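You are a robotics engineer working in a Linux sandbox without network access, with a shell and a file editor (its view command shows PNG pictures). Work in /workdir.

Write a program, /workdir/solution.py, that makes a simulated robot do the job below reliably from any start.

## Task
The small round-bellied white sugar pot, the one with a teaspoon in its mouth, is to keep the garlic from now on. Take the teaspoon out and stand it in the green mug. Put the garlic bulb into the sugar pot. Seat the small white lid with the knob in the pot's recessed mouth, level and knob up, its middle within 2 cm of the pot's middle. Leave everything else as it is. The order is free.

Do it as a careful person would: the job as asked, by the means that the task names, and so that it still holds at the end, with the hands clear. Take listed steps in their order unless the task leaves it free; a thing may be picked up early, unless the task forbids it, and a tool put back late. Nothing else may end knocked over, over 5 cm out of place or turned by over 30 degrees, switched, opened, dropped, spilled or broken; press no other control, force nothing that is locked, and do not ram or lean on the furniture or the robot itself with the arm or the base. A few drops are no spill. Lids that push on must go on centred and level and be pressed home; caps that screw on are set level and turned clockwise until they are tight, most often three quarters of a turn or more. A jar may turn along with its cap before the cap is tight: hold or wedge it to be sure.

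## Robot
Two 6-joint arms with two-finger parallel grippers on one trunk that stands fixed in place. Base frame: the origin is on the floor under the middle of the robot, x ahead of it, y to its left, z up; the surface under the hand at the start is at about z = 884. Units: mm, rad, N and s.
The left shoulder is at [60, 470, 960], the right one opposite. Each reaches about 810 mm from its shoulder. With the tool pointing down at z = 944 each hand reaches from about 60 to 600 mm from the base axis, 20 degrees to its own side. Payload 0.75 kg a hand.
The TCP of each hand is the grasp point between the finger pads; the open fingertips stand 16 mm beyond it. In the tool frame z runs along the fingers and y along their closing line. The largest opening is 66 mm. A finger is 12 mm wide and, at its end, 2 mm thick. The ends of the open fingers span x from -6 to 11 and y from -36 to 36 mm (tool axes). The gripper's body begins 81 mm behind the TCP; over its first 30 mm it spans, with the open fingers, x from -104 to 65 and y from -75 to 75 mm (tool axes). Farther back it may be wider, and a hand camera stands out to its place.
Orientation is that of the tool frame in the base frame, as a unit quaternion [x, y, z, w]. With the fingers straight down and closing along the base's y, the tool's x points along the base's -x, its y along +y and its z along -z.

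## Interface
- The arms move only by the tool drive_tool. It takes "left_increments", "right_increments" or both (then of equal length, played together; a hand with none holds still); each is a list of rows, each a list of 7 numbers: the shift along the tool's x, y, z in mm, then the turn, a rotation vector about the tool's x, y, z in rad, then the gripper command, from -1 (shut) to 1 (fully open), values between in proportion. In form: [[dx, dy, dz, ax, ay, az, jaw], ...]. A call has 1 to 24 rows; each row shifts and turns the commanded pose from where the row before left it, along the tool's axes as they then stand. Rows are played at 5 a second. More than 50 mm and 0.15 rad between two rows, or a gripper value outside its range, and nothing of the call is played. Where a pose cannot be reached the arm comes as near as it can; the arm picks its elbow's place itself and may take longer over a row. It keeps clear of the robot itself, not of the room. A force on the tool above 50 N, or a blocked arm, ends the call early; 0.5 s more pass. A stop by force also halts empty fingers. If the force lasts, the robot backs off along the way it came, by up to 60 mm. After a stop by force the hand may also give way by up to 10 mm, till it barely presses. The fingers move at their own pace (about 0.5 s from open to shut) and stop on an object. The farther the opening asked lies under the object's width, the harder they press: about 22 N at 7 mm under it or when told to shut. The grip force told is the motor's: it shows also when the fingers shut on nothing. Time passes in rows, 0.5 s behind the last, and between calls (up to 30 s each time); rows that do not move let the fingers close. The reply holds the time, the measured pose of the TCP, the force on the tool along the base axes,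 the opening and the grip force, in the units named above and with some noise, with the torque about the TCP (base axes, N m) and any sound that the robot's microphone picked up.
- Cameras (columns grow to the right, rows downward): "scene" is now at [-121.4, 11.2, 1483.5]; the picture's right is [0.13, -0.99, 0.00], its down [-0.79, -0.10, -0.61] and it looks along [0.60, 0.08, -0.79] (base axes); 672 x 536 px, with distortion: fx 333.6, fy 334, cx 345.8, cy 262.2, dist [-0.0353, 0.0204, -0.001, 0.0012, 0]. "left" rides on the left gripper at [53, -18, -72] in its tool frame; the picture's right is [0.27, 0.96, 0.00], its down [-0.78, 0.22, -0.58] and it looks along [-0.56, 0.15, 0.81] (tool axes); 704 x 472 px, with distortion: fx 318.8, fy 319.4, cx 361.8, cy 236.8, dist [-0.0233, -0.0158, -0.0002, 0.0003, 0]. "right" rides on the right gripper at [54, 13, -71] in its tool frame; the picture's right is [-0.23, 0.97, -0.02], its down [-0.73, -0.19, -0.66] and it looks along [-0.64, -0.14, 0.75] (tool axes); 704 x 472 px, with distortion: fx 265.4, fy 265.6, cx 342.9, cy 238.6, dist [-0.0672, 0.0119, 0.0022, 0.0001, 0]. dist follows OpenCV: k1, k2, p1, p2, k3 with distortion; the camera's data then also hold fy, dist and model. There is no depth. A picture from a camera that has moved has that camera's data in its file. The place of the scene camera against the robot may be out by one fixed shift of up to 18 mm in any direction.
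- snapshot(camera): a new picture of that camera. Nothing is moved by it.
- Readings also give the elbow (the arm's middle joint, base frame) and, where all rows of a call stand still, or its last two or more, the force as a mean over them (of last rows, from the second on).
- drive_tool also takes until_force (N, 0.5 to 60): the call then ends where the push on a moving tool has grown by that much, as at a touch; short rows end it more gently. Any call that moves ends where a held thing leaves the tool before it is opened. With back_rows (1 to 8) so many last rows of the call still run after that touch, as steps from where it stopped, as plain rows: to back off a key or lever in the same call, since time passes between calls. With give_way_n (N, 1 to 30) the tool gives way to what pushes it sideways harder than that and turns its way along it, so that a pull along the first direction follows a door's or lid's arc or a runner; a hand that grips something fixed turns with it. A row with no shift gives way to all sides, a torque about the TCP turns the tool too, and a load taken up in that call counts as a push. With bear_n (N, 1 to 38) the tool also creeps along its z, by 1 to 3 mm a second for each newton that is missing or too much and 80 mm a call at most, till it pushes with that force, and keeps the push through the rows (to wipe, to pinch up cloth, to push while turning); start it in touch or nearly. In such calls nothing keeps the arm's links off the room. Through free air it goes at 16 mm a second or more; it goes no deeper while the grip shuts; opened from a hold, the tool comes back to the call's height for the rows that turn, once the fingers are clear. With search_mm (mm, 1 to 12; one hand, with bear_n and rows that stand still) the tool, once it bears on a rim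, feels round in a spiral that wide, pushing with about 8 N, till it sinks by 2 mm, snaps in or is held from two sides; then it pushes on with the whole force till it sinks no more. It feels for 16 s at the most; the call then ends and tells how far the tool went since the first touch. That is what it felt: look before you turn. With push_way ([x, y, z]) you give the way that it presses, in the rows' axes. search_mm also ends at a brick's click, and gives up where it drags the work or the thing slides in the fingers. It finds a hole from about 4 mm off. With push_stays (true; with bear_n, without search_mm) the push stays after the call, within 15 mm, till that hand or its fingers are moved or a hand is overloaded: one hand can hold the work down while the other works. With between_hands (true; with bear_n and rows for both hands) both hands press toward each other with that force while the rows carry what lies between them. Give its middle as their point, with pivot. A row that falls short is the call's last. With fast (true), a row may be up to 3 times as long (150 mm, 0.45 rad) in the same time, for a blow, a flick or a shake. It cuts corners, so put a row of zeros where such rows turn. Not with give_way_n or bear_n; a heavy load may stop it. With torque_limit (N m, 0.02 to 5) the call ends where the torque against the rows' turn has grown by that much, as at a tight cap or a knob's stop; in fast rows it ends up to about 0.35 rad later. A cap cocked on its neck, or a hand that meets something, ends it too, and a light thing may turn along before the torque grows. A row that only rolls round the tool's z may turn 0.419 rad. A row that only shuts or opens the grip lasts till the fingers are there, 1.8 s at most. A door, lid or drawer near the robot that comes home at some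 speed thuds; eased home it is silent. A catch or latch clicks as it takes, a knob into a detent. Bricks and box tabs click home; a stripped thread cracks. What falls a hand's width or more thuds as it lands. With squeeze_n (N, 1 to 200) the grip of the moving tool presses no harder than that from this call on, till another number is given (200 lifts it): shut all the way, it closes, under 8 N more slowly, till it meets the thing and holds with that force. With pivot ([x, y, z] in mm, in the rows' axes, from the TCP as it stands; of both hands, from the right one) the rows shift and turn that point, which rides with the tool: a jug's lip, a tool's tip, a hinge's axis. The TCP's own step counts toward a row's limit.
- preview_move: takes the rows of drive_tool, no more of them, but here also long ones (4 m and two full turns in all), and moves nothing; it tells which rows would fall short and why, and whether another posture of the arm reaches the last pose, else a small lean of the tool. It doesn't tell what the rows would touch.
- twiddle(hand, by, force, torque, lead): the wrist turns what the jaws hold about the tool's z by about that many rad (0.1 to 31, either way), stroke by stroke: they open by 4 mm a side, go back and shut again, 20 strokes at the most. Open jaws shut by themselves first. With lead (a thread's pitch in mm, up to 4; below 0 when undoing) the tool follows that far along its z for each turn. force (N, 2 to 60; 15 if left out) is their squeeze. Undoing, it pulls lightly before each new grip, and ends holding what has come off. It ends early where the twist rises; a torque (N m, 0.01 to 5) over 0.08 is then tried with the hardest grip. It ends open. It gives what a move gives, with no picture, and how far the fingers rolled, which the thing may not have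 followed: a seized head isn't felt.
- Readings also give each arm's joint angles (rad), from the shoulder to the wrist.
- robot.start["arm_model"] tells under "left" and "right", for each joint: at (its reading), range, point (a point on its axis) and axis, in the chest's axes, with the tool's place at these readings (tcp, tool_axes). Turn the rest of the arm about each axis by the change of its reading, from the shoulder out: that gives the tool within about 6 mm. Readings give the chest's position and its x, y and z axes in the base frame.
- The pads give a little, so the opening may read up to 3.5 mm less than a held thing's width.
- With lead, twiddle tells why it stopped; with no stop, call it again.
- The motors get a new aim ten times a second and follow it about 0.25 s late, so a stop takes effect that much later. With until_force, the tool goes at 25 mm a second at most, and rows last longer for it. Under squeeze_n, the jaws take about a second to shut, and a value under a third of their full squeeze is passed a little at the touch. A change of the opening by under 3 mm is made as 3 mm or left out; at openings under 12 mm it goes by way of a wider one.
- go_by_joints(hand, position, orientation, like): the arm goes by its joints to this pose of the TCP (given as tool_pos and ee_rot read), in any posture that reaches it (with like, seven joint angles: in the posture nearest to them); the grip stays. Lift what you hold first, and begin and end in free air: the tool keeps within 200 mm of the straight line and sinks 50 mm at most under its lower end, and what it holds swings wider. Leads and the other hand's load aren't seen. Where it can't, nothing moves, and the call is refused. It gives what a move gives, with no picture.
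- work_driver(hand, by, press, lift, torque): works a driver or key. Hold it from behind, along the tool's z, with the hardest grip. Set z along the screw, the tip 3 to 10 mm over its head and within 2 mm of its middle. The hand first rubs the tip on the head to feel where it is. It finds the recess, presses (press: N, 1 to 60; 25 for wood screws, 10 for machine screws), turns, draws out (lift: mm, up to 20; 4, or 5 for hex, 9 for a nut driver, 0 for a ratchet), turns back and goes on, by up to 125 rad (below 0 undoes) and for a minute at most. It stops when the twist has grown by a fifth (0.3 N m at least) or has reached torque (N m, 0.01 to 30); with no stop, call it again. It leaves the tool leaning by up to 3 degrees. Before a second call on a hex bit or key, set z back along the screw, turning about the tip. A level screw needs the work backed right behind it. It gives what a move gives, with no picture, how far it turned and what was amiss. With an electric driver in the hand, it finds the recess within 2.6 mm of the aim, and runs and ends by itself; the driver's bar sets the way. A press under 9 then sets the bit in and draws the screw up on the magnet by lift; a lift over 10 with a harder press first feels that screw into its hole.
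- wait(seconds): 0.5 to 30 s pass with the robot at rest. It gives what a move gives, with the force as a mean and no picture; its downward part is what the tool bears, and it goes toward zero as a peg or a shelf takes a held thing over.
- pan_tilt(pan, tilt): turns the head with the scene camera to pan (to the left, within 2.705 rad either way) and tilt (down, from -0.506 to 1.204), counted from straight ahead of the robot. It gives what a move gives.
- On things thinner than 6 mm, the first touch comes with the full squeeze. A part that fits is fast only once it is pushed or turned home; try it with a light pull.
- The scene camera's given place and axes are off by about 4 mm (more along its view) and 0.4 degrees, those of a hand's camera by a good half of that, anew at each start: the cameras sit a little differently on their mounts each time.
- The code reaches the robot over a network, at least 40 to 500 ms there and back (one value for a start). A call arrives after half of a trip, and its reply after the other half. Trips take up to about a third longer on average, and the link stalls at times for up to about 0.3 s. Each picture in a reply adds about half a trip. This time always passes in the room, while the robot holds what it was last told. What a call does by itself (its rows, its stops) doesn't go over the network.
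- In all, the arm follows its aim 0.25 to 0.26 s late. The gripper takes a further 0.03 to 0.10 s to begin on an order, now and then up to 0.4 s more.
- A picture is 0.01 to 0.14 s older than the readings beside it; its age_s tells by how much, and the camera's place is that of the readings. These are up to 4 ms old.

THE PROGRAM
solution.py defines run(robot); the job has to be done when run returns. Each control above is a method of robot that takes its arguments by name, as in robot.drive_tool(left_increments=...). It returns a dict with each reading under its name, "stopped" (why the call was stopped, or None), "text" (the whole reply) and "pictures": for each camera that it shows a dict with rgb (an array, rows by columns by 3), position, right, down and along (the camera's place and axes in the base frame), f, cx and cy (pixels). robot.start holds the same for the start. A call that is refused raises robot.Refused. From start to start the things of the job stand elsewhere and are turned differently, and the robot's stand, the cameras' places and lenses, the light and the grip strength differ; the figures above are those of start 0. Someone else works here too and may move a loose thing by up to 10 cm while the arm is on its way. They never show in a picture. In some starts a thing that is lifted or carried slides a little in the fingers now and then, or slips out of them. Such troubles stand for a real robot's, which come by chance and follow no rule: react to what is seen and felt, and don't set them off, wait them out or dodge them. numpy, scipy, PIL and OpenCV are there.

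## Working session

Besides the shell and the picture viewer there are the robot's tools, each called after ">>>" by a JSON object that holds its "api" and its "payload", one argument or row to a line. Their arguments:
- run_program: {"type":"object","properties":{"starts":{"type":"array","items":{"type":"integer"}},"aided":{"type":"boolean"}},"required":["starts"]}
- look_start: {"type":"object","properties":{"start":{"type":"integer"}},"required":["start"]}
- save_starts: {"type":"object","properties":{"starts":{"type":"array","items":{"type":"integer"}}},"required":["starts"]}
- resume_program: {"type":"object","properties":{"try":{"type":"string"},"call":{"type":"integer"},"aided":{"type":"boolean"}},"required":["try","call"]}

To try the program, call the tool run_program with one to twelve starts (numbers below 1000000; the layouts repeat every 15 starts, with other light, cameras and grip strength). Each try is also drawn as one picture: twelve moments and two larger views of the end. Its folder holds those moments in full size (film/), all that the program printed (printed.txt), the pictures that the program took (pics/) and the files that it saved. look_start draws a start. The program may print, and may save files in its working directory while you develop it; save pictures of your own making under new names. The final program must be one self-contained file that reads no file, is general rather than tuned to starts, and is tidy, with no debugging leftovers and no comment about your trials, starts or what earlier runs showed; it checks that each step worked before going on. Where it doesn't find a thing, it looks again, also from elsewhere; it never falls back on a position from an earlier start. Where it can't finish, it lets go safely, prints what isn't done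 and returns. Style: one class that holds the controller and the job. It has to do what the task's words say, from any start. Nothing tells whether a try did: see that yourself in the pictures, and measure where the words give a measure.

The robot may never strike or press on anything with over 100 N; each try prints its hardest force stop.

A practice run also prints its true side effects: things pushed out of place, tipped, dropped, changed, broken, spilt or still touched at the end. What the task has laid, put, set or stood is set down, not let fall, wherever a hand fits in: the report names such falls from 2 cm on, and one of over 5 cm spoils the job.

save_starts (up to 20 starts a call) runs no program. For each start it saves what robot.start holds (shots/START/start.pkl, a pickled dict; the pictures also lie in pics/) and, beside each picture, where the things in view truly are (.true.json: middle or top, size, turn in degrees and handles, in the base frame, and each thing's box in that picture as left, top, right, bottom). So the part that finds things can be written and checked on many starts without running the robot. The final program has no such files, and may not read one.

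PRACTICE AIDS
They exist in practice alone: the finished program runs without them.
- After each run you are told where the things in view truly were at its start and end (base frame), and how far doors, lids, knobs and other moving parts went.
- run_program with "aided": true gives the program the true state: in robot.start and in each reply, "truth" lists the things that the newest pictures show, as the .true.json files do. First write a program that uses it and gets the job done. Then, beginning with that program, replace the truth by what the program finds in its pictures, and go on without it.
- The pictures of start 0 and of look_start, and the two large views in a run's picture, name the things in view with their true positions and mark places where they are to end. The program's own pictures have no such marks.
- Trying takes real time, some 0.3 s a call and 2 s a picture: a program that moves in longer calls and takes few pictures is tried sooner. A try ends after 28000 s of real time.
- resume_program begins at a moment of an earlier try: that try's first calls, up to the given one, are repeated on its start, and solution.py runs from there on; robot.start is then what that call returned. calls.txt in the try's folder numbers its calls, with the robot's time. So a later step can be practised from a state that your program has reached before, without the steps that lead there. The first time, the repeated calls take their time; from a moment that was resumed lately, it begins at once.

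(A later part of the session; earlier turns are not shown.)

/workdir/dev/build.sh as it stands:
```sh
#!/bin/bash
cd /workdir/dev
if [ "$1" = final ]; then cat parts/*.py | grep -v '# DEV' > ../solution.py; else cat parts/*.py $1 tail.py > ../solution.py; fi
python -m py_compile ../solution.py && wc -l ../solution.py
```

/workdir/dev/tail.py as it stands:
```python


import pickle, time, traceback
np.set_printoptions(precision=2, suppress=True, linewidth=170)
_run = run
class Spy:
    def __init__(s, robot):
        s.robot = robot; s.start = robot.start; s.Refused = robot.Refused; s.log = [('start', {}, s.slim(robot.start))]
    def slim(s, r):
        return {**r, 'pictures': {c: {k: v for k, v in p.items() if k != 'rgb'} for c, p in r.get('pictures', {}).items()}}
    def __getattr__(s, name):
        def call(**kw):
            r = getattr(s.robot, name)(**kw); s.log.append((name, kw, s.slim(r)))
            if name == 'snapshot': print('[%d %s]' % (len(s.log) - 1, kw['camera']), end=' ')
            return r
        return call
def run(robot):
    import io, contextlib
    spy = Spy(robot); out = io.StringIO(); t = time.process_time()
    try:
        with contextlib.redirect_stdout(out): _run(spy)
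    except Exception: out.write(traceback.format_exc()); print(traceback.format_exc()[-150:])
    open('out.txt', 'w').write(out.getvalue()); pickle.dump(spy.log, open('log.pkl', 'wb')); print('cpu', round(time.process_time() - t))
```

```bash
cd /workdir/dev; ./build.sh
```

```text
1507 ../solution.py
```

>>> {"api": "run_program", "payload": {
  "starts": [68,69,70,71,72,73,74,75,76,77],
  "aided": true
}}

```text
start 68: the program ran to its end; ended at 302 s after 152 calls; force stops 0; side effects: none; picture: runs/022_start68/film.png
truly, at the start (base frame, mm): teaspoon middle [424.0, -20.0, 965.0], turned -79.0 degrees; garlic bulb middle [433.0, 195.0, 921.0], turned -171.0 degrees; sugar bowl middle [424.0, -20.0, 927.0], turned -79.0 degrees; sugar bowl lid middle [377.0, -165.0, 913.0], turned 151.0 degrees; mug middle [560.0, 125.0, 942.0], turned 13.0 degrees; dial middle [578.0, -228.0, 942.0], turned to 0.0 degrees (shut 0.0, open 355.0); kitchen timer middle [578.0, -228.0, 912.0], turned -44.0 degrees
truly, at the end (base frame, mm): teaspoon middle [549.0, 116.0, 958.0], turned 141.0 degrees; mug top [543.0, 121.0, 902.0], turned 13.0 degrees; garlic bulb middle [422.0, -19.0, 928.0], turned 173.0 degrees; sugar bowl middle [424.0, -20.0, 927.0], turned -79.0 degrees; sugar bowl lid middle [423.0, -20.0, 971.0], turned 163.0 degrees; kitchen scale tare button middle [599.0, -447.0, 919.0], slid to -0.0 (shut 0.0, open 1.0); left hot plate heat dial middle [645.0, 467.0, 938.0], turned to 210.0 degrees (shut 210.0, open 0.0); dial middle [578.0, -228.0, 942.0], turned to 0.0 degrees (shut 0.0, open 355.0); kitchen timer middle [578.0, -228.0, 912.0], turned -44.0 degrees
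truly, parts that move: dial turns from 0 (shut) to 355 (open) degrees: 0 at the start, 0 to 0 on the way, 0 at the end; right hot plate heat dial turns from 210 (shut) to 0 (open) degrees: 210 at the start, 210 to 210 on the way, 210 at the end; left hot plate heat dial turns from 210 (shut) to 0 (open) degrees: 210 at the start, 210 to 210 on the way, 210 at the end; kitchen scale tare button slides from 0 (shut) to 1 (open) mm: -0 at the start, -0 to -0 on the way, -0 at the end; left unit top drawer slides from 0 (shut) to 371 (open) mm: 0 at the start, 0 to 0 on the way, 0 at the end
cpu 35

start 69: the program ran to its end; ended at 307 s after 160 calls; force stops 0; side effects: none; picture: runs/022_start69/film.png
truly, at the start (base frame, mm): teaspoon middle [472.0, -16.0, 973.0], turned -84.0 degrees; mug top [542.0, 198.0, 910.0], turned -11.0 degrees; garlic bulb middle [444.0, 146.0, 928.0], turned -178.0 degrees; sugar bowl middle [472.0, -16.0, 935.0], turned -84.0 degrees; sugar bowl lid middle [491.0, -192.0, 921.0], turned 123.0 degrees; mug middle [559.0, 195.0, 950.0], turned -11.0 degrees; dial middle [609.0, -224.0, 950.0], turned to 0.0 degrees (shut 0.0, open 355.0); kitchen timer middle [609.0, -224.0, 920.0], turned -91.0 degrees
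truly, at the end (base frame, mm): teaspoon middle [548.0, 193.0, 967.0], turned 140.0 degrees; mug top [542.0, 198.0, 910.0], turned -11.0 degrees; garlic bulb middle [471.0, -16.0, 936.0], turned 175.0 degrees; sugar bowl middle [473.0, -15.0, 935.0], turned -83.0 degrees; sugar bowl lid middle [473.0, -15.0, 980.0], turned 141.0 degrees; kitchen scale tare button middle [627.0, -461.0, 927.0], slid to -0.0 (shut 0.0, open 2.0); mug middle [559.0, 195.0, 950.0], turned -11.0 degrees
truly, parts that move: dial turns from 0 (shut) to 355 (open) degrees: 0 at the start, 0 to 0 on the way, 0 at the end; kitchen scale tare button slides from 0 (shut) to 2 (open) mm: -0 at the start, -0 to -0 on the way, -0 at the end; right hot plate heat dial turns from 210 (shut) to 0 (open) degrees: 210 at the start, 210 to 210 on the way, 210 at the end; left hot plate heat dial turns from 210 (shut) to 0 (open) degrees: 210 at the start, 210 to 210 on the way, 210 at the end; left unit top drawer slides from 0 (shut) to 380 (open) mm: 63.8 at the start, 63.8 to 63.8 on the way, 63.8 at the end
cpu 35

start 70: the program ran to its end; ended at 273 s after 153 calls; force stops 0; side effects: none; picture: runs/022_start70/film.png
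truly, at the start (base frame, mm): teaspoon middle [421.0, 31.0, 971.0], turned -86.0 degrees; mug top [531.0, 242.0, 908.0], turned 156.0 degrees; garlic bulb middle [324.0, 147.0, 926.0], turned 0.0 degrees; sugar bowl middle [421.0, 31.0, 933.0], turned -86.0 degrees; sugar bowl lid middle [508.0, -123.0, 919.0], turned 179.0 degrees; mug middle [514.0, 250.0, 948.0], turned 156.0 degrees; dial middle [589.0, -180.0, 948.0], turned to 0.0 degrees (shut 0.0, open 355.0); kitchen timer middle [589.0, -180.0, 918.0], turned -49.0 degrees; right hot plate heat dial middle [641.0, 309.0, 944.0], turned to 210.0 degrees (shut 210.0, open 0.0)
truly, at the end (base frame, mm): teaspoon middle [539.0, 239.0, 965.0], turned 160.0 degrees; mug top [531.0, 242.0, 908.0], turned 156.0 degrees; garlic bulb middle [420.0, 31.0, 934.0], turned 2.0 degrees; sugar bowl middle [420.0, 31.0, 933.0], turned -85.0 degrees; sugar bowl lid middle [420.0, 31.0, 978.0], turned -162.0 degrees; mug middle [514.0, 250.0, 948.0], turned 156.0 degrees; left hot plate heat dial middle [620.0, 538.0, 944.0], turned to 210.0 degrees (shut 210.0, open 0.0); kitchen scale tare button middle [626.0, -405.0, 925.0], slid to -0.0 (shut 0.0, open 2.0); right hot plate heat dial middle [641.0, 309.0, 944.0], turned to 210.0 degrees (shut 210.0, open 0.0)
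truly, parts that move: dial turns from 0 (shut) to 355 (open) degrees: 0 at the start, 0 to 0 on the way, 0 at the end; right hot plate heat dial turns from 210 (shut) to 0 (open) degrees: 210 at the start, 210 to 210 on the way, 210 at the end; kitchen scale tare button slides from 0 (shut) to 2 (open) mm: -0 at the start, -0 to -0 on the way, -0 at the end; left hot plate heat dial turns from 210 (shut) to 0 (open) degrees: 210 at the start, 210 to 210 on the way, 210 at the end; left unit top drawer slides from 0 (shut) to 380 (open) mm: 0 at the start, 0 to 0 on the way, 0 at the end
cpu 34

start 71: the program ran to its end; ended at 272 s after 150 calls; force stops 0; side effects: none; picture: runs/022_start71/film.png
truly, at the start (base frame, mm): teaspoon middle [375.0, -7.0, 962.0], turned -91.0 degrees; mug top [452.0, 275.0, 900.0], turned 120.0 degrees; garlic bulb middle [430.0, 121.0, 918.0], turned -174.0 degrees; sugar bowl middle [375.0, -7.0, 925.0], turned -91.0 degrees; sugar bowl lid middle [361.0, -165.0, 910.0], turned 125.0 degrees; mug middle [443.0, 291.0, 939.0], turned 120.0 degrees; dial middle [521.0, -221.0, 940.0], turned to 0.0 degrees (shut 0.0, open 355.0); kitchen timer middle [521.0, -221.0, 910.0], turned -79.0 degrees
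truly, at the end (base frame, mm): teaspoon middle [455.0, 283.0, 956.0], turned -108.0 degrees; mug top [452.0, 275.0, 900.0], turned 120.0 degrees; garlic bulb middle [372.0, -2.0, 926.0], turned 177.0 degrees; sugar bowl middle [374.0, -5.0, 925.0], turned -91.0 degrees; sugar bowl lid middle [374.0, -7.0, 968.0], turned 143.0 degrees; kitchen scale tare button middle [503.0, -455.0, 916.0], slid to -0.0 (shut 0.0, open 1.0); mug middle [443.0, 291.0, 939.0], turned 120.0 degrees; dial middle [521.0, -221.0, 940.0], turned to 0.0 degrees (shut 0.0, open 355.0); kitchen timer middle [521.0, -221.0, 910.0], turned -79.0 degrees; kitchen scale middle [629.0, -404.0, 920.0], turned -96.0 degrees; left unit top drawer middle [417.0, -550.0, 753.0], slid to 0.0 (shut 0.0, open 373.0); left hot plate heat dial middle [679.0, 455.0, 935.0], turned to 210.0 degrees (shut 210.0, open 0.0)
truly, parts that move: dial turns from 0 (shut) to 355 (open) degrees: 0 at the start, 0 to 0 on the way, 0 at the end; right hot plate heat dial turns from 210 (shut) to 0 (open) degrees: 210 at the start, 210 to 210 on the way, 210 at the end; left hot plate heat dial turns from 210 (shut) to 0 (open) degrees: 210 at the start, 210 to 210 on the way, 210 at the end; left unit top drawer slides from 0 (shut) to 373 (open) mm: 0 at the start, 0 to 0 on the way, 0 at the end; kitchen scale tare button slides from 0 (shut) to 1 (open) mm: -0 at the start, -0 to -0 on the way, -0 at the end
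cpu 36

start 72: the program ran to its end; ended at 989 s after 420 calls; force stops 0; side effects: none; picture: runs/022_start72/film.png
truly, at the start (base frame, mm): teaspoon middle [507.0, 11.0, 1005.0], turned -69.0 degrees; garlic bulb middle [434.0, 239.0, 959.0], turned 136.0 degrees; sugar bowl middle [507.0, 11.0, 966.0], turned -69.0 degrees; sugar bowl lid middle [579.0, -242.0, 951.0], turned -23.0 degrees; mug middle [570.0, 183.0, 981.0], turned 31.0 degrees
truly, at the end (base frame, mm): teaspoon middle [457.0, -103.0, 940.0], turned -19.0 degrees; mug top [555.0, 174.0, 940.0], turned 31.0 degrees; garlic bulb middle [434.0, 239.0, 959.0], turned 136.0 degrees; sugar bowl middle [507.0, 11.0, 966.0], turned -69.0 degrees; sugar bowl lid middle [579.0, -242.0, 951.0], turned -23.0 degrees
truly, parts that move: dial turns from 0 (shut) to 355 (open) degrees: 0 at the start, 0 to 0 on the way, 0 at the end; right hot plate heat dial turns from 210 (shut) to 0 (open) degrees: 210 at the start, 210 to 210 on the way, 210 at the end; left hot plate heat dial turns from 210 (shut) to 0 (open) degrees: 210 at the start, 210 to 210 on the way, 210 at the end; kitchen scale tare button slides from 0 (shut) to 2 (open) mm: -0 at the start, -0 to -0 on the way, -0 at the end; left unit top drawer slides from 0 (shut) to 388 (open) mm: 67.9 at the start, 67.9 to 67.9 on the way, 67.9 at the end
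cpu 247

start 73: the program ran to its end; ended at 379 s after 181 calls; force stops 0; side effects: none; picture: runs/022_start73/film.png
truly, at the start (base frame, mm): teaspoon middle [473.0, -32.0, 956.0], turned -80.0 degrees; mug top [557.0, 206.0, 894.0], turned -69.0 degrees; garlic bulb middle [443.0, 118.0, 912.0], turned -59.0 degrees; sugar bowl middle [473.0, -32.0, 918.0], turned -80.0 degrees; sugar bowl lid middle [430.0, -296.0, 904.0], turned 42.0 degrees; mug middle [564.0, 190.0, 933.0], turned -69.0 degrees
truly, at the end (base frame, mm): teaspoon middle [564.0, 200.0, 949.0], turned 142.0 degrees; mug top [557.0, 206.0, 894.0], turned -69.0 degrees; garlic bulb middle [471.0, -33.0, 920.0], turned -66.0 degrees; sugar bowl middle [472.0, -33.0, 918.0], turned -80.0 degrees; sugar bowl lid middle [472.0, -34.0, 962.0], turned 63.0 degrees; kitchen scale tare button middle [579.0, -477.0, 910.0], slid to -0.0 (shut 0.0, open 1.0); mug middle [564.0, 190.0, 933.0], turned -69.0 degrees
truly, parts that move: dial turns from 0 (shut) to 355 (open) degrees: 0 at the start, 0 to 0 on the way, 0 at the end; kitchen scale tare button slides from 0 (shut) to 1 (open) mm: -0 at the start, -0 to -0 on the way, -0 at the end; right hot plate heat dial turns from 210 (shut) to 0 (open) degrees: 210 at the start, 210 to 210 on the way, 210 at the end; left hot plate heat dial turns from 210 (shut) to 0 (open) degrees: 210 at the start, 210 to 210 on the way, 210 at the end; left unit top drawer slides from 0 (shut) to 370 (open) mm: 0 at the start, 0 to 0 on the way, 0 at the end; left unit second drawer slides from 0 (shut) to 370 (open) mm: 0 at the start, 0 to 0 on the way, 0 at the end
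cpu 36

start 74: the program ran to its end; ended at 275 s after 153 calls; force stops 0; side effects: none; picture: runs/022_start74/film.png
truly, at the start (base frame, mm): teaspoon middle [415.0, -63.0, 989.0], turned -100.0 degrees; mug top [564.0, 104.0, 925.0], turned 58.0 degrees; garlic bulb middle [352.0, 86.0, 944.0], turned 110.0 degrees; sugar bowl middle [415.0, -63.0, 951.0], turned -100.0 degrees; sugar bowl lid middle [465.0, -264.0, 936.0], turned 49.0 degrees; dial middle [563.0, -283.0, 966.0], turned to 0.0 degrees (shut 0.0, open 355.0); kitchen timer middle [563.0, -283.0, 936.0], turned -94.0 degrees; mug middle [574.0, 119.0, 966.0], turned 58.0 degrees
truly, at the end (base frame, mm): teaspoon middle [568.0, 96.0, 983.0], turned 132.0 degrees; mug top [564.0, 104.0, 925.0], turned 58.0 degrees; garlic bulb middle [414.0, -58.0, 952.0], turned 102.0 degrees; sugar bowl middle [413.0, -58.0, 951.0], turned -100.0 degrees; sugar bowl lid middle [413.0, -58.0, 996.0], turned 84.0 degrees; kitchen scale tare button middle [538.0, -525.0, 943.0], slid to -0.0 (shut 0.0, open 2.0); dial middle [563.0, -283.0, 966.0], turned to 0.0 degrees (shut 0.0, open 355.0); kitchen timer middle [563.0, -283.0, 936.0], turned -94.0 degrees; kitchen scale middle [652.0, -447.0, 946.0], turned -84.0 degrees; tongs middle [459.0, -455.0, 771.0], turned -6.0 degrees
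truly, parts that move: dial turns from 0 (shut) to 355 (open) degrees: 0 at the start, 0 to 0 on the way, 0 at the end; right hot plate heat dial turns from 210 (shut) to 0 (open) degrees: 210 at the start, 210 to 210 on the way, 210 at the end; kitchen scale tare button slides from 0 (shut) to 2 (open) mm: -0 at the start, -0 to -0 on the way, -0 at the end; left hot plate heat dial turns from 210 (shut) to 0 (open) degrees: 210 at the start, 210 to 210 on the way, 210 at the end; left unit top drawer slides from 0 (shut) to 380 (open) mm: 34.5 at the start, 34.5 to 34.5 on the way, 34.5 at the end
cpu 38

start 75: the program ran to its end; ended at 270 s after 150 calls; force stops 0; side effects: none; picture: runs/022_start75/film.png
truly, at the start (base frame, mm): teaspoon middle [390.0, 27.0, 953.0], turned -73.0 degrees; mug top [482.0, 154.0, 891.0], turned 84.0 degrees; garlic bulb middle [349.0, 197.0, 909.0], turned -63.0 degrees; sugar bowl middle [390.0, 26.0, 916.0], turned -73.0 degrees; sugar bowl lid middle [360.0, -178.0, 902.0], turned 7.0 degrees; mug middle [484.0, 171.0, 930.0], turned 84.0 degrees; dial middle [532.0, -191.0, 931.0], turned to 0.0 degrees (shut 0.0, open 355.0); kitchen timer middle [532.0, -191.0, 901.0], turned -123.0 degrees; right hot plate heat dial middle [638.0, 297.0, 926.0], turned to 210.0 degrees (shut 210.0, open 0.0)
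truly, at the end (base frame, mm): teaspoon middle [487.0, 147.0, 947.0], turned 129.0 degrees; mug top [482.0, 154.0, 891.0], turned 84.0 degrees; garlic bulb middle [390.0, 25.0, 917.0], turned -70.0 degrees; sugar bowl middle [390.0, 26.0, 916.0], turned -73.0 degrees; sugar bowl lid middle [390.0, 26.0, 959.0], turned 19.0 degrees; kitchen scale tare button middle [597.0, -399.0, 907.0], slid to -0.0 (shut 0.0, open 1.0); left hot plate heat dial middle [626.0, 521.0, 926.0], turned to 210.0 degrees (shut 210.0, open 0.0); mug middle [484.0, 171.0, 930.0], turned 84.0 degrees; dial middle [532.0, -191.0, 931.0], turned to 0.0 degrees (shut 0.0, open 355.0); right hot plate heat dial middle [638.0, 297.0, 926.0], turned to 210.0 degrees (shut 210.0, open 0.0); kitchen timer middle [532.0, -191.0, 901.0], turned -123.0 degrees
truly, parts that move: dial turns from 0 (shut) to 355 (open) degrees: 0 at the start, 0 to 0 on the way, 0 at the end; right hot plate heat dial turns from 210 (shut) to 0 (open) degrees: 210 at the start, 210 to 210 on the way, 210 at the end; left hot plate heat dial turns from 210 (shut) to 0 (open) degrees: 210 at the start, 210 to 210 on the way, 210 at the end; kitchen scale tare button slides from 0 (shut) to 1 (open) mm: -0 at the start, -0 to -0 on the way, -0 at the end; left unit top drawer slides from 0 (shut) to 371 (open) mm: 0 at the start, 0 to 0 on the way, 0 at the end
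cpu 35

start 76: the program ran to its end; ended at 340 s after 161 calls; force stops 0; side effects: none; picture: runs/022_start76/film.png
truly, at the start (base frame, mm): teaspoon middle [432.0, -47.0, 999.0], turned -71.0 degrees; mug top [516.0, 261.0, 933.0], turned 32.0 degrees; garlic bulb middle [410.0, 176.0, 953.0], turned 111.0 degrees; sugar bowl middle [432.0, -47.0, 960.0], turned -71.0 degrees; sugar bowl lid middle [527.0, -179.0, 945.0], turned -130.0 degrees; mug middle [532.0, 271.0, 975.0], turned 32.0 degrees; dial middle [612.0, -248.0, 975.0], turned to 0.0 degrees (shut 0.0, open 355.0); kitchen timer middle [612.0, -248.0, 944.0], turned -36.0 degrees
truly, at the end (base frame, mm): teaspoon middle [523.0, 255.0, 992.0], turned 145.0 degrees; mug top [516.0, 261.0, 933.0], turned 32.0 degrees; garlic bulb middle [430.0, -46.0, 961.0], turned 95.0 degrees; sugar bowl middle [431.0, -48.0, 960.0], turned -72.0 degrees; sugar bowl lid middle [430.0, -46.0, 1005.0], turned -113.0 degrees; mug middle [532.0, 271.0, 975.0], turned 32.0 degrees; kitchen scale tare button middle [623.0, -498.0, 951.0], slid to -0.0 (shut 0.0, open 2.0); left hot plate heat dial middle [677.0, 480.0, 971.0], turned to 210.0 degrees (shut 210.0, open 0.0); hot plate plug middle [652.0, 749.0, 1111.0], turned 2.0 degrees; dial middle [612.0, -248.0, 975.0], turned to 0.0 degrees (shut 0.0, open 355.0)
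truly, parts that move: dial turns from 0 (shut) to 355 (open) degrees: 0 at the start, 0 to 0 on the way, 0 at the end; right hot plate heat dial turns from 210 (shut) to 0 (open) degrees: 210 at the start, 210 to 210 on the way, 210 at the end; kitchen scale tare button slides from 0 (shut) to 2 (open) mm: -0 at the start, -0 to -0 on the way, -0 at the end; left hot plate heat dial turns from 210 (shut) to 0 (open) degrees: 210 at the start, 210 to 210 on the way, 210 at the end; left unit top drawer slides from 0 (shut) to 389 (open) mm: 0 at the start, 0 to 0 on the way, 0 at the end
cpu 35

start 77: the program ran to its end; ended at 309 s after 167 calls; force stops 0; side effects: none; picture: runs/022_start77/film.png
truly, at the start (base frame, mm): teaspoon middle [483.0, -42.0, 997.0], turned -102.0 degrees; mug top [605.0, 84.0, 932.0], turned 59.0 degrees; garlic bulb middle [500.0, 75.0, 951.0], turned 117.0 degrees; sugar bowl middle [483.0, -42.0, 958.0], turned -102.0 degrees; sugar bowl lid middle [529.0, -262.0, 943.0], turned -57.0 degrees; mug middle [615.0, 100.0, 973.0], turned 59.0 degrees; dial middle [692.0, -281.0, 973.0], turned to 0.0 degrees (shut 0.0, open 355.0)
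truly, at the end (base frame, mm): teaspoon middle [594.0, 89.0, 988.0], turned -12.0 degrees; mug top [605.0, 84.0, 932.0], turned 59.0 degrees; garlic bulb middle [488.0, -43.0, 959.0], turned 106.0 degrees; sugar bowl middle [483.0, -40.0, 958.0], turned -102.0 degrees; sugar bowl lid middle [483.0, -39.0, 1003.0], turned -21.0 degrees; kitchen scale tare button middle [619.0, -583.0, 949.0], slid to -0.0 (shut 0.0, open 2.0)
truly, parts that move: dial turns from 0 (shut) to 355 (open) degrees: 0 at the start, 0 to 0 on the way, 0 at the end; kitchen scale tare button slides from 0 (shut) to 2 (open) mm: -0 at the start, -0 to -0 on the way, -0 at the end; right hot plate heat dial turns from 210 (shut) to 0 (open) degrees: 210 at the start, 210 to 210 on the way, 210 at the end; left hot plate heat dial turns from 210 (shut) to 0 (open) degrees: 210 at the start, 210 to 210 on the way, 210 at the end; left unit top drawer slides from 0 (shut) to 389 (open) mm: 0 at the start, 0 to 0 on the way, 0 at the end; left unit second drawer slides from 0 (shut) to 389 (open) mm: 0 at the start, 0 to 0 on the way, 0 at the end
cpu 36
```

```bash
cd /workdir; ls runs | tail -20; wc -l runs/022_start72/out.txt; head -c 9000 runs/022_start72/out.txt
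```

```text
020_start39
020_start43
021_start31
021_start32
021_start33
021_start36
021_start37
021_start39
021_start40
021_start42
022_start68
022_start69
022_start70
022_start71
022_start72
022_start73
022_start74
022_start75
022_start76
022_start77
199 runs/022_start72/out.txt
[2 left] [4 left] [6 right] [8 right] worktop 926.7190668145155 2
[12 scene] scene mug [574.   180.   926.72] 0.65
scene pot [522.    12.   926.72] 0.61
scene lid [ 598.   -248.    926.72] 0.8
scene mug [574.   180.   926.72] 0.65
scene lid [ 598.   -248.    926.72] 0.8
scene pot [522.    12.   926.72] 0.61
scene mug [574.   180.   926.72] 0.65
scene pot [522.    12.   926.72] 0.61
scene lid [ 598.   -248.    926.72] 0.8
scene garlic [446.   244.   926.72] 0.59
[14 left] [16 left] [18 left] [20 left] [22 left] [24 left] [26 left] [28 left] [30 left] [34 right] [36 right] [38 right] [40 right] [42 right] [44 right] [46 right] [48 right] worktop 933.7549843399706 105
  measure mug left [548.33 175.24 933.77] [-25.67  -4.76] 0.73
  measure mug left [551.33 175.61 933.78] [3.03 0.57] 0.69
  measure mug left [550.19 175.49 933.81] [ 0.22 -0.04] 0.84
  measure pot left [504.1   13.32 933.76] [-17.9    1.32] 0.6
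  measure pot left [502.65  12.16 933.78] [-1.44 -1.16] 0.51
  measure pot left [503.81  12.14 933.77] [ 0.18 -0.01] 0.58
  measure pot right [503.63  11.97 933.75] [-0.04 -0.17] 0.65
  measure pot right [503.59  12.14 933.73] [-0.07  0.03] 0.69
  measure pot right [503.7   12.53 933.7 ] [0.04 0.43] 0.6
  measure pot right [503.64  12.06 933.69] [-0.02 -0.12] 0.61
  measure lid right [ 576.27 -239.37  933.77] [-21.73   8.63] 0.76
  measure lid right [ 578.16 -241.1   933.79] [ 1.88 -1.73] 0.78
  measure lid right [ 577.43 -240.11  933.78] [ 0.13 -0.  ] 0.82
  measure lid right [ 577.34 -240.17  933.79] [ 0.01 -0.07] 0.85
  measure garlic left [430.09 238.73 933.76] [-15.91  -5.27] 0.65
  measure garlic left [429.13 239.   933.76] [-0.97  0.5 ] 0.69
  measure garlic left [429.26 239.07 933.76] [-0.5  -0.07] 0.65
scene shift [[-12.0, -4.0, 0.1], [-12.0, 0.0, -0.0], [-12.0, 8.0, 0.0], [-8.0, -4.0, -0.0]] [1.026, 1.029, 1.028, 1.021, 1.0] handle 36.0
  recognise spoon [('worktop', 0.15), ('pot', 0.31), ('rim', 0.58)] [502.93  11.61  64.31] tilt 3.2
== spoon 102.4
[51 scene]   check mug 0.68 0.68 [4. 0.]
  check pot 0.6 0.6 [ 0. -4.]
  check lid 0.8 0.8 [ 0. -8.]
  check garlic 0.62 0.62 [-4.  0.]
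  grip left lean 35 at -16.0 [ 39.94  34.31  56.65  20.14  58.56 144.28]
[53 left]   measure spoon left [503.47  10.99 998.07] [ 0.55 -0.62] 0.53
[56 left]   measure spoon left [503.61  10.52 998.19] [ 0.5  -0.88] 0.49
  settled 3 [-0.03  0.53  0.12]
  gap 5.7
[66 right]   measure mug right [550.06 175.41 933.82] [-0.05 -0.1 ] 0.77
[67 left]   hold 0.48 [-1.32 -0.8  -0.94  5.29  1.13  3.68] 5.7
  hold 0.48 [-1.32 -0.8  -0.94  5.29  1.13  3.68] 5.7
Starting over with the spoon: this grip cannot bring the spoon to the mug
== spoon 144.9
  settled 1 [-0.36  0.43 -3.28]
  settled 1 [-0.07 -0.94 -1.37]
[82 scene]   check mug 0.68 0.68 [4. 0.]
  check pot 0.71 0.71 [0. 0.]
  check lid 0.8 0.8 [ 0. -8.]
  check garlic 0.61 0.61 [-4.  0.]
[84 right] [86 right] [88 right]   recognise spoon [('worktop', 0.63), ('pot', 0.25), ('rim', 0.36)] [449.2  -61.55   0.29] tilt 8.4
  grip right lean 34 at -0.0 [ 57.38  41.71  53.86 -32.37  83.13 -74.66]
[90 right]   measure spoon right [449.01 -60.6  934.05] [-0.2   0.96] 0.69
[93 right]   measure spoon right [449.27 -59.63 933.84] [-0.21  0.78] 0.7
  settled 5 [-1.58  1.6  -2.69]
  gap 5.1
Starting over with the spoon: the right arm stopped: stopped in row 3 (right hand): the held thing left the tool; the commanded pose is now the measured one
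== spoon 239.6
[108 scene]   check mug 0.68 0.68 [4. 0.]
  check pot 0.72 0.72 [0. 0.]
  check lid 0.8 0.8 [ 0. -8.]
  check garlic 0.62 0.62 [-8.  0.]
[111 right] [113 right] [115 right]   recognise spoon [('worktop', 0.57), ('pot', 0.25), ('rim', 0.4)] [441.07 -53.97  -0.31] tilt 5.4
  grip right lean 33 at -0.0 [ 58.27  46.16  45.51 -31.34  90.21 -76.64]
[117 right]   measure spoon right [440.65 -53.67 933.44] [-0.41  0.31] 0.69
[120 right]   measure spoon right [442.25 -54.19 933.27] [ 1.04 -0.55] 0.68
  settled 5 [-0.24  0.27 -1.4 ]
  gap 5.1
Starting over with the spoon: this grip cannot bring the spoon to the mug
== spoon 309.1
  settled 1 [-0.54  0.21 -1.27]
  settled 2 [ 0.29  0.28 -0.41]
[141 scene]   check mug 0.68 0.68 [4. 0.]
  check pot 0.72 0.72 [0. 0.]
  check lid 0.8 0.8 [ 0. -8.]
  check garlic 0.62 0.62 [-4.  0.]
[144 right] [146 right] [148 right]   recognise spoon [('worktop', 0.63), ('pot', 0.22), ('rim', 0.36)] [454.18 -99.33  -0.78] tilt 1.8
  grip right lean 33 at -0.0 [ 54.56  41.41  54.57 -31.55  88.53 -82.31]
[150 right]   measure spoon right [454.99 -99.39 932.98] [ 0.81 -0.06] 0.7
[153 right]   measure spoon right [455.54 -99.44 932.33] [ 1.21 -0.52] 0.65
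  settled 5 [-0.44  0.37 -1.35]
  gap 4.9
Starting over with the spoon: this grip cannot bring the spoon to the mug
== spoon 384.4
  settled 0 [ 1.43  0.38 -2.72]
  settled 2 [-0.16 -0.55 -1.45]
[174 scene]   check mug 0.68 0.68 [4. 4.]
  check pot 0.71 0.71 [0. 0.]
  check lid 0.8 0.8 [ 0. -8.]
  check garlic 0.62 0.62 [-8.  0.]
[177 right] [179 right] [181 right]   recognise spoon [('worktop', 0.67), ('pot', 0.24), ('rim', 0.36)] [453.52 -99.02  -0.83] tilt 1.1
  grip right lean 34 at -0.0 [ 54.81  40.83  55.84 -32.09  87.55 -81.46]
[183 right]   measure spoon right [454.57 -99.6  932.93] [ 1.06 -0.58] 0.7
[186 right]   measure spoon right [454.94 -99.81 932.68] [ 1.28 -0.83] 0.63
  settled 3 [-0.42  0.24 -0.4 ]
  gap 4.9
Starting over with the spoon: this grip cannot bring the spoon to the mug
== spoon 455.1
  settled 1 [ 0.35 -0.43 -1.28]
  settled 2 [0.39 0.02 0.26]
[204 scene]   check mug 0.68 0.68 [4. 0.]
  check pot 0.72 0.72 [0. 0.]
  check lid 0.8 0.8 [ 0. -8.]
  check garlic 0.62 0.62 [-8.  0.]
[207 right] [209 right] [211 right]   recognise spoon [('worktop', 0.67), ('pot', 0.23), ('rim', 0.35)] [449.75 -97.    -0.7 ] tilt 2.3
  grip right lean 34 at -0.0 [ 55.24  38.9   59.14 -32.12  84.81 -78.95]
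[213 right]   measure spoon right [450.46 -97.37 933.06] [ 0.71 -0.37] 0.62
[216 right]   measure spoon right [450.95 -96.93 932.97] [ 0.77 -0.02] 0.65
  settled 5 [-0.51  0.22 -1.52]
  gap 4.9
Starting over with the spoon: this grip cannot bring the spoon to the mug
== spoon 528.8
  settled 1 [-0.77 -0.11  1.73]
  settled 2 [-0.45  0.41 -1.67]
[237 scene]   check mug 0.68 0.68 [4. 0.]
  check pot 0.72 0.72 [0. 0.]
  check lid 0.8 0.8 [ 0. -8.]
  check garlic 0.61 0.61 [-8.  0.]
[240 right] [242 right] [244 right]   recognise spoon [('worktop', 0.69), ('pot', 0.25), ('rim', 0.36)] [453.88 -99.12  -0.34] tilt 2.6
  grip right lean 34 at -0.0 [ 54.73  38.94  59.05 -32.11  84.46 -79.14]
[246 right]   measure spoon right [454.96 -99.4  933.41] [ 1.08 -0.29] 0.67
[249 right]   measure spoon right [455.71 -99.11 933.01] [ 1.34 -0.11] 0.63
  settled 5 [-0.25  0.51 -1.38]
  gap 4.9
Starting over with the spoon: this grip cannot bring the spoon to the mug
== spoon 603.2
  settled 1 [-0.07 -0.73 -1.58]
  settled 1 [ 0.28  0.1  -1.17]
[269 scene]   check mug 0.68 0.68 [4. 0.]
  check pot 0.71 0.71 [0. 0.]
  check lid 0.8 0.8 [ 0. -8.]
  check garlic 0.62 0.62 [-8.  0.]
[272 right] [274 right] [276 right]   recognise spoon [('worktop', 0.64), ('pot', 0.26), ('rim', 0.38)] [452.1  -99.87  -0.06] tilt 2.5
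  grip right lean 34 at -0.0 [ 54.88  38.95  59.08 -32.18  84.97 -78.28]
[278 right]   measure spoon right [452.92 -99.83 933.69] [0.82 0.04] 0.68
[281 right]   measure spoon right [453.49 -99.63 933.19] [ 1.09 -0.22] 0.65
  settled 5 [-0.33  0.58 -1.63]
  gap 4.9
Starting over with the spoon: this grip cannot bring the spoon to the mug
== spoon 677.4
  settled 1 [-0.62  0.1   1.23]
  settled 2 [ 0.47 -0.36 -1.44]
[302 scene]   check mug 0.67 0.67 [4. 0.]
  check pot 0.72 0.72 [0. 0.]
  check lid 0.8 0.8 [ 0. -8.]
  check garlic 0.62 0.62 [-8.  0.]
[305 right] [307 right] [309 right]   recognise spoon [('worktop', 0.65), ('pot', 0.27), ('rim', 0.35)] [452.92 -98.84  -0.39] tilt 2.9
  grip right lean 34 at -0.0 [ 54.81  38.84  59.18 -32.03  84.47 -78.5 ]
[311 right]   measure spoon right [453.85 -99.1  933.37] [ 0.93 -0.26] 0.72
[314 right]   measure spoon right [453.65 -98.5  933.12] [0.42 0.03] 0.66
  settled 5 [-0.3   0.27 -1.42]
  gap 4.9
Starting over with the spoon: this grip cannot bring the spoon to the mug
== spoon 752.5
  settled 1 [ 0.28 -0.7   1.02]
  settled 2 [-0.25  0.75  0.04]
[335 scene]   check mug 0.68 0.68 [4. 0.]
  check pot 0.72 0.72 [0. 0.]
  check lid 0.8 0.8 [ 0. -8.]
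  check garlic 0.62 0.62 [-8.  0.]
[338 right] [340 right] [342 right]   recognise spoon [('worktop', 0.65), ('pot', 0.23), ('rim', 0.38)] [452.08 -98.79  -0.51] tilt 1.7
  grip right lean 34 at -0.0 [ 54.92  41.34  54.87 -31.95  88.67 -82.22]
[344 right]   measure spoon right [452.92 -98.83 933.24] [ 0.84 -0.03] 0.65
[347 right]   measure spoon right [453.43 -99.31 932.95] [ 1.09 -0.64] 0.61
  settled 3 [-0.21  0.32 -0.63]
  gap 4.9
Starting over with the spoon: the right arm stopped: stopped in row 3 (right hand): the held thing left the tool; the commanded pose is now the measured one
== spoon 825.3
[359 s
```

```bash
cd /workdir/dev; wc -l parts/*; cat build.sh; cat tail.py; cat o.sh; cat ed.py
```

```text
   77 parts/00_head.py
  251 parts/10_geom.py
  201 parts/20_shapes.py
  255 parts/30_class.py
  118 parts/40_plan.py
  257 parts/50_see.py
  325 parts/60_job.py
 1484 total
#!/bin/bash
cd /workdir/dev
if [ "$1" = final ]; then cat parts/*.py | grep -v '# DEV' > ../solution.py; else cat parts/*.py $1 tail.py > ../solution.py; fi
python -m py_compile ../solution.py && wc -l ../solution.py


import pickle, time, traceback
np.set_printoptions(precision=2, suppress=True, linewidth=170)
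_run = run
class Spy:
    def __init__(s, robot):
        s.robot = robot; s.start = robot.start; s.Refused = robot.Refused; s.log = [('start', {}, s.slim(robot.start))]
    def slim(s, r):
        return {**r, 'pictures': {c: {k: v for k, v in p.items() if k != 'rgb'} for c, p in r.get('pictures', {}).items()}}
    def __getattr__(s, name):
        def call(**kw):
            r = getattr(s.robot, name)(**kw); s.log.append((name, kw, s.slim(r)))
            if name == 'snapshot': print('[%d %s]' % (len(s.log) - 1, kw['camera']), end=' ')
            return r
        return call
def run(robot):
    import io, contextlib
    spy = Spy(robot); out = io.StringIO(); t = time.process_time()
    try:
        with contextlib.redirect_stdout(out): _run(spy)
    except Exception: out.write(traceback.format_exc()); print(traceback.format_exc()[-150:])
    open('out.txt', 'w').write(out.getvalue()); pickle.dump(spy.log, open('log.pkl', 'wb')); print('cpu', round(time.process_time() - t))
#!/bin/bash
# o.sh RUN_startK : the log from the first DROP/Starting on, shortened
sed 's/\[\([0-9]*\) \(left\|right\|scene\)\] */\1 /g' /workdir/runs/$1/out.txt | sed -n '/DROP\|Starting/,$p' | grep -v "check \|settled\|measure pot\|measure mug\|^==\|let go" | tr -d "(',)" | tr -s ' ' | cut -c1-130 | awk '{k=$0; sub(/^[0-9 ]*/,"",k)} k!=p{print} {p=k}'
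def sub(f,a,b):
    f=__import__('glob').glob('/workdir/dev/parts/'+f+'*')[0]
    s=open(f).read(); assert s.count(a)==1,(f,a,s.count(a)); open(f,'w').write(s.replace(a,b))
def method(f,name,new):
    import re
    f=__import__('glob').glob('/workdir/dev/parts/'+f+'*')[0]
    s=open(f).read(); m=re.search(r'^( *)def '+name+r'\(',s,re.M); ind=m.group(1)
    e=re.compile(r'\n+(?= {0,%d}\S)|\n*\Z'%len(ind)).search(s,m.end())
    if not new: open(f,'w').write(s[:m.start()]+s[e.end():]); return
    open(f,'w').write(s[:m.start()]+new.strip('\n')+s[e.start():])
```

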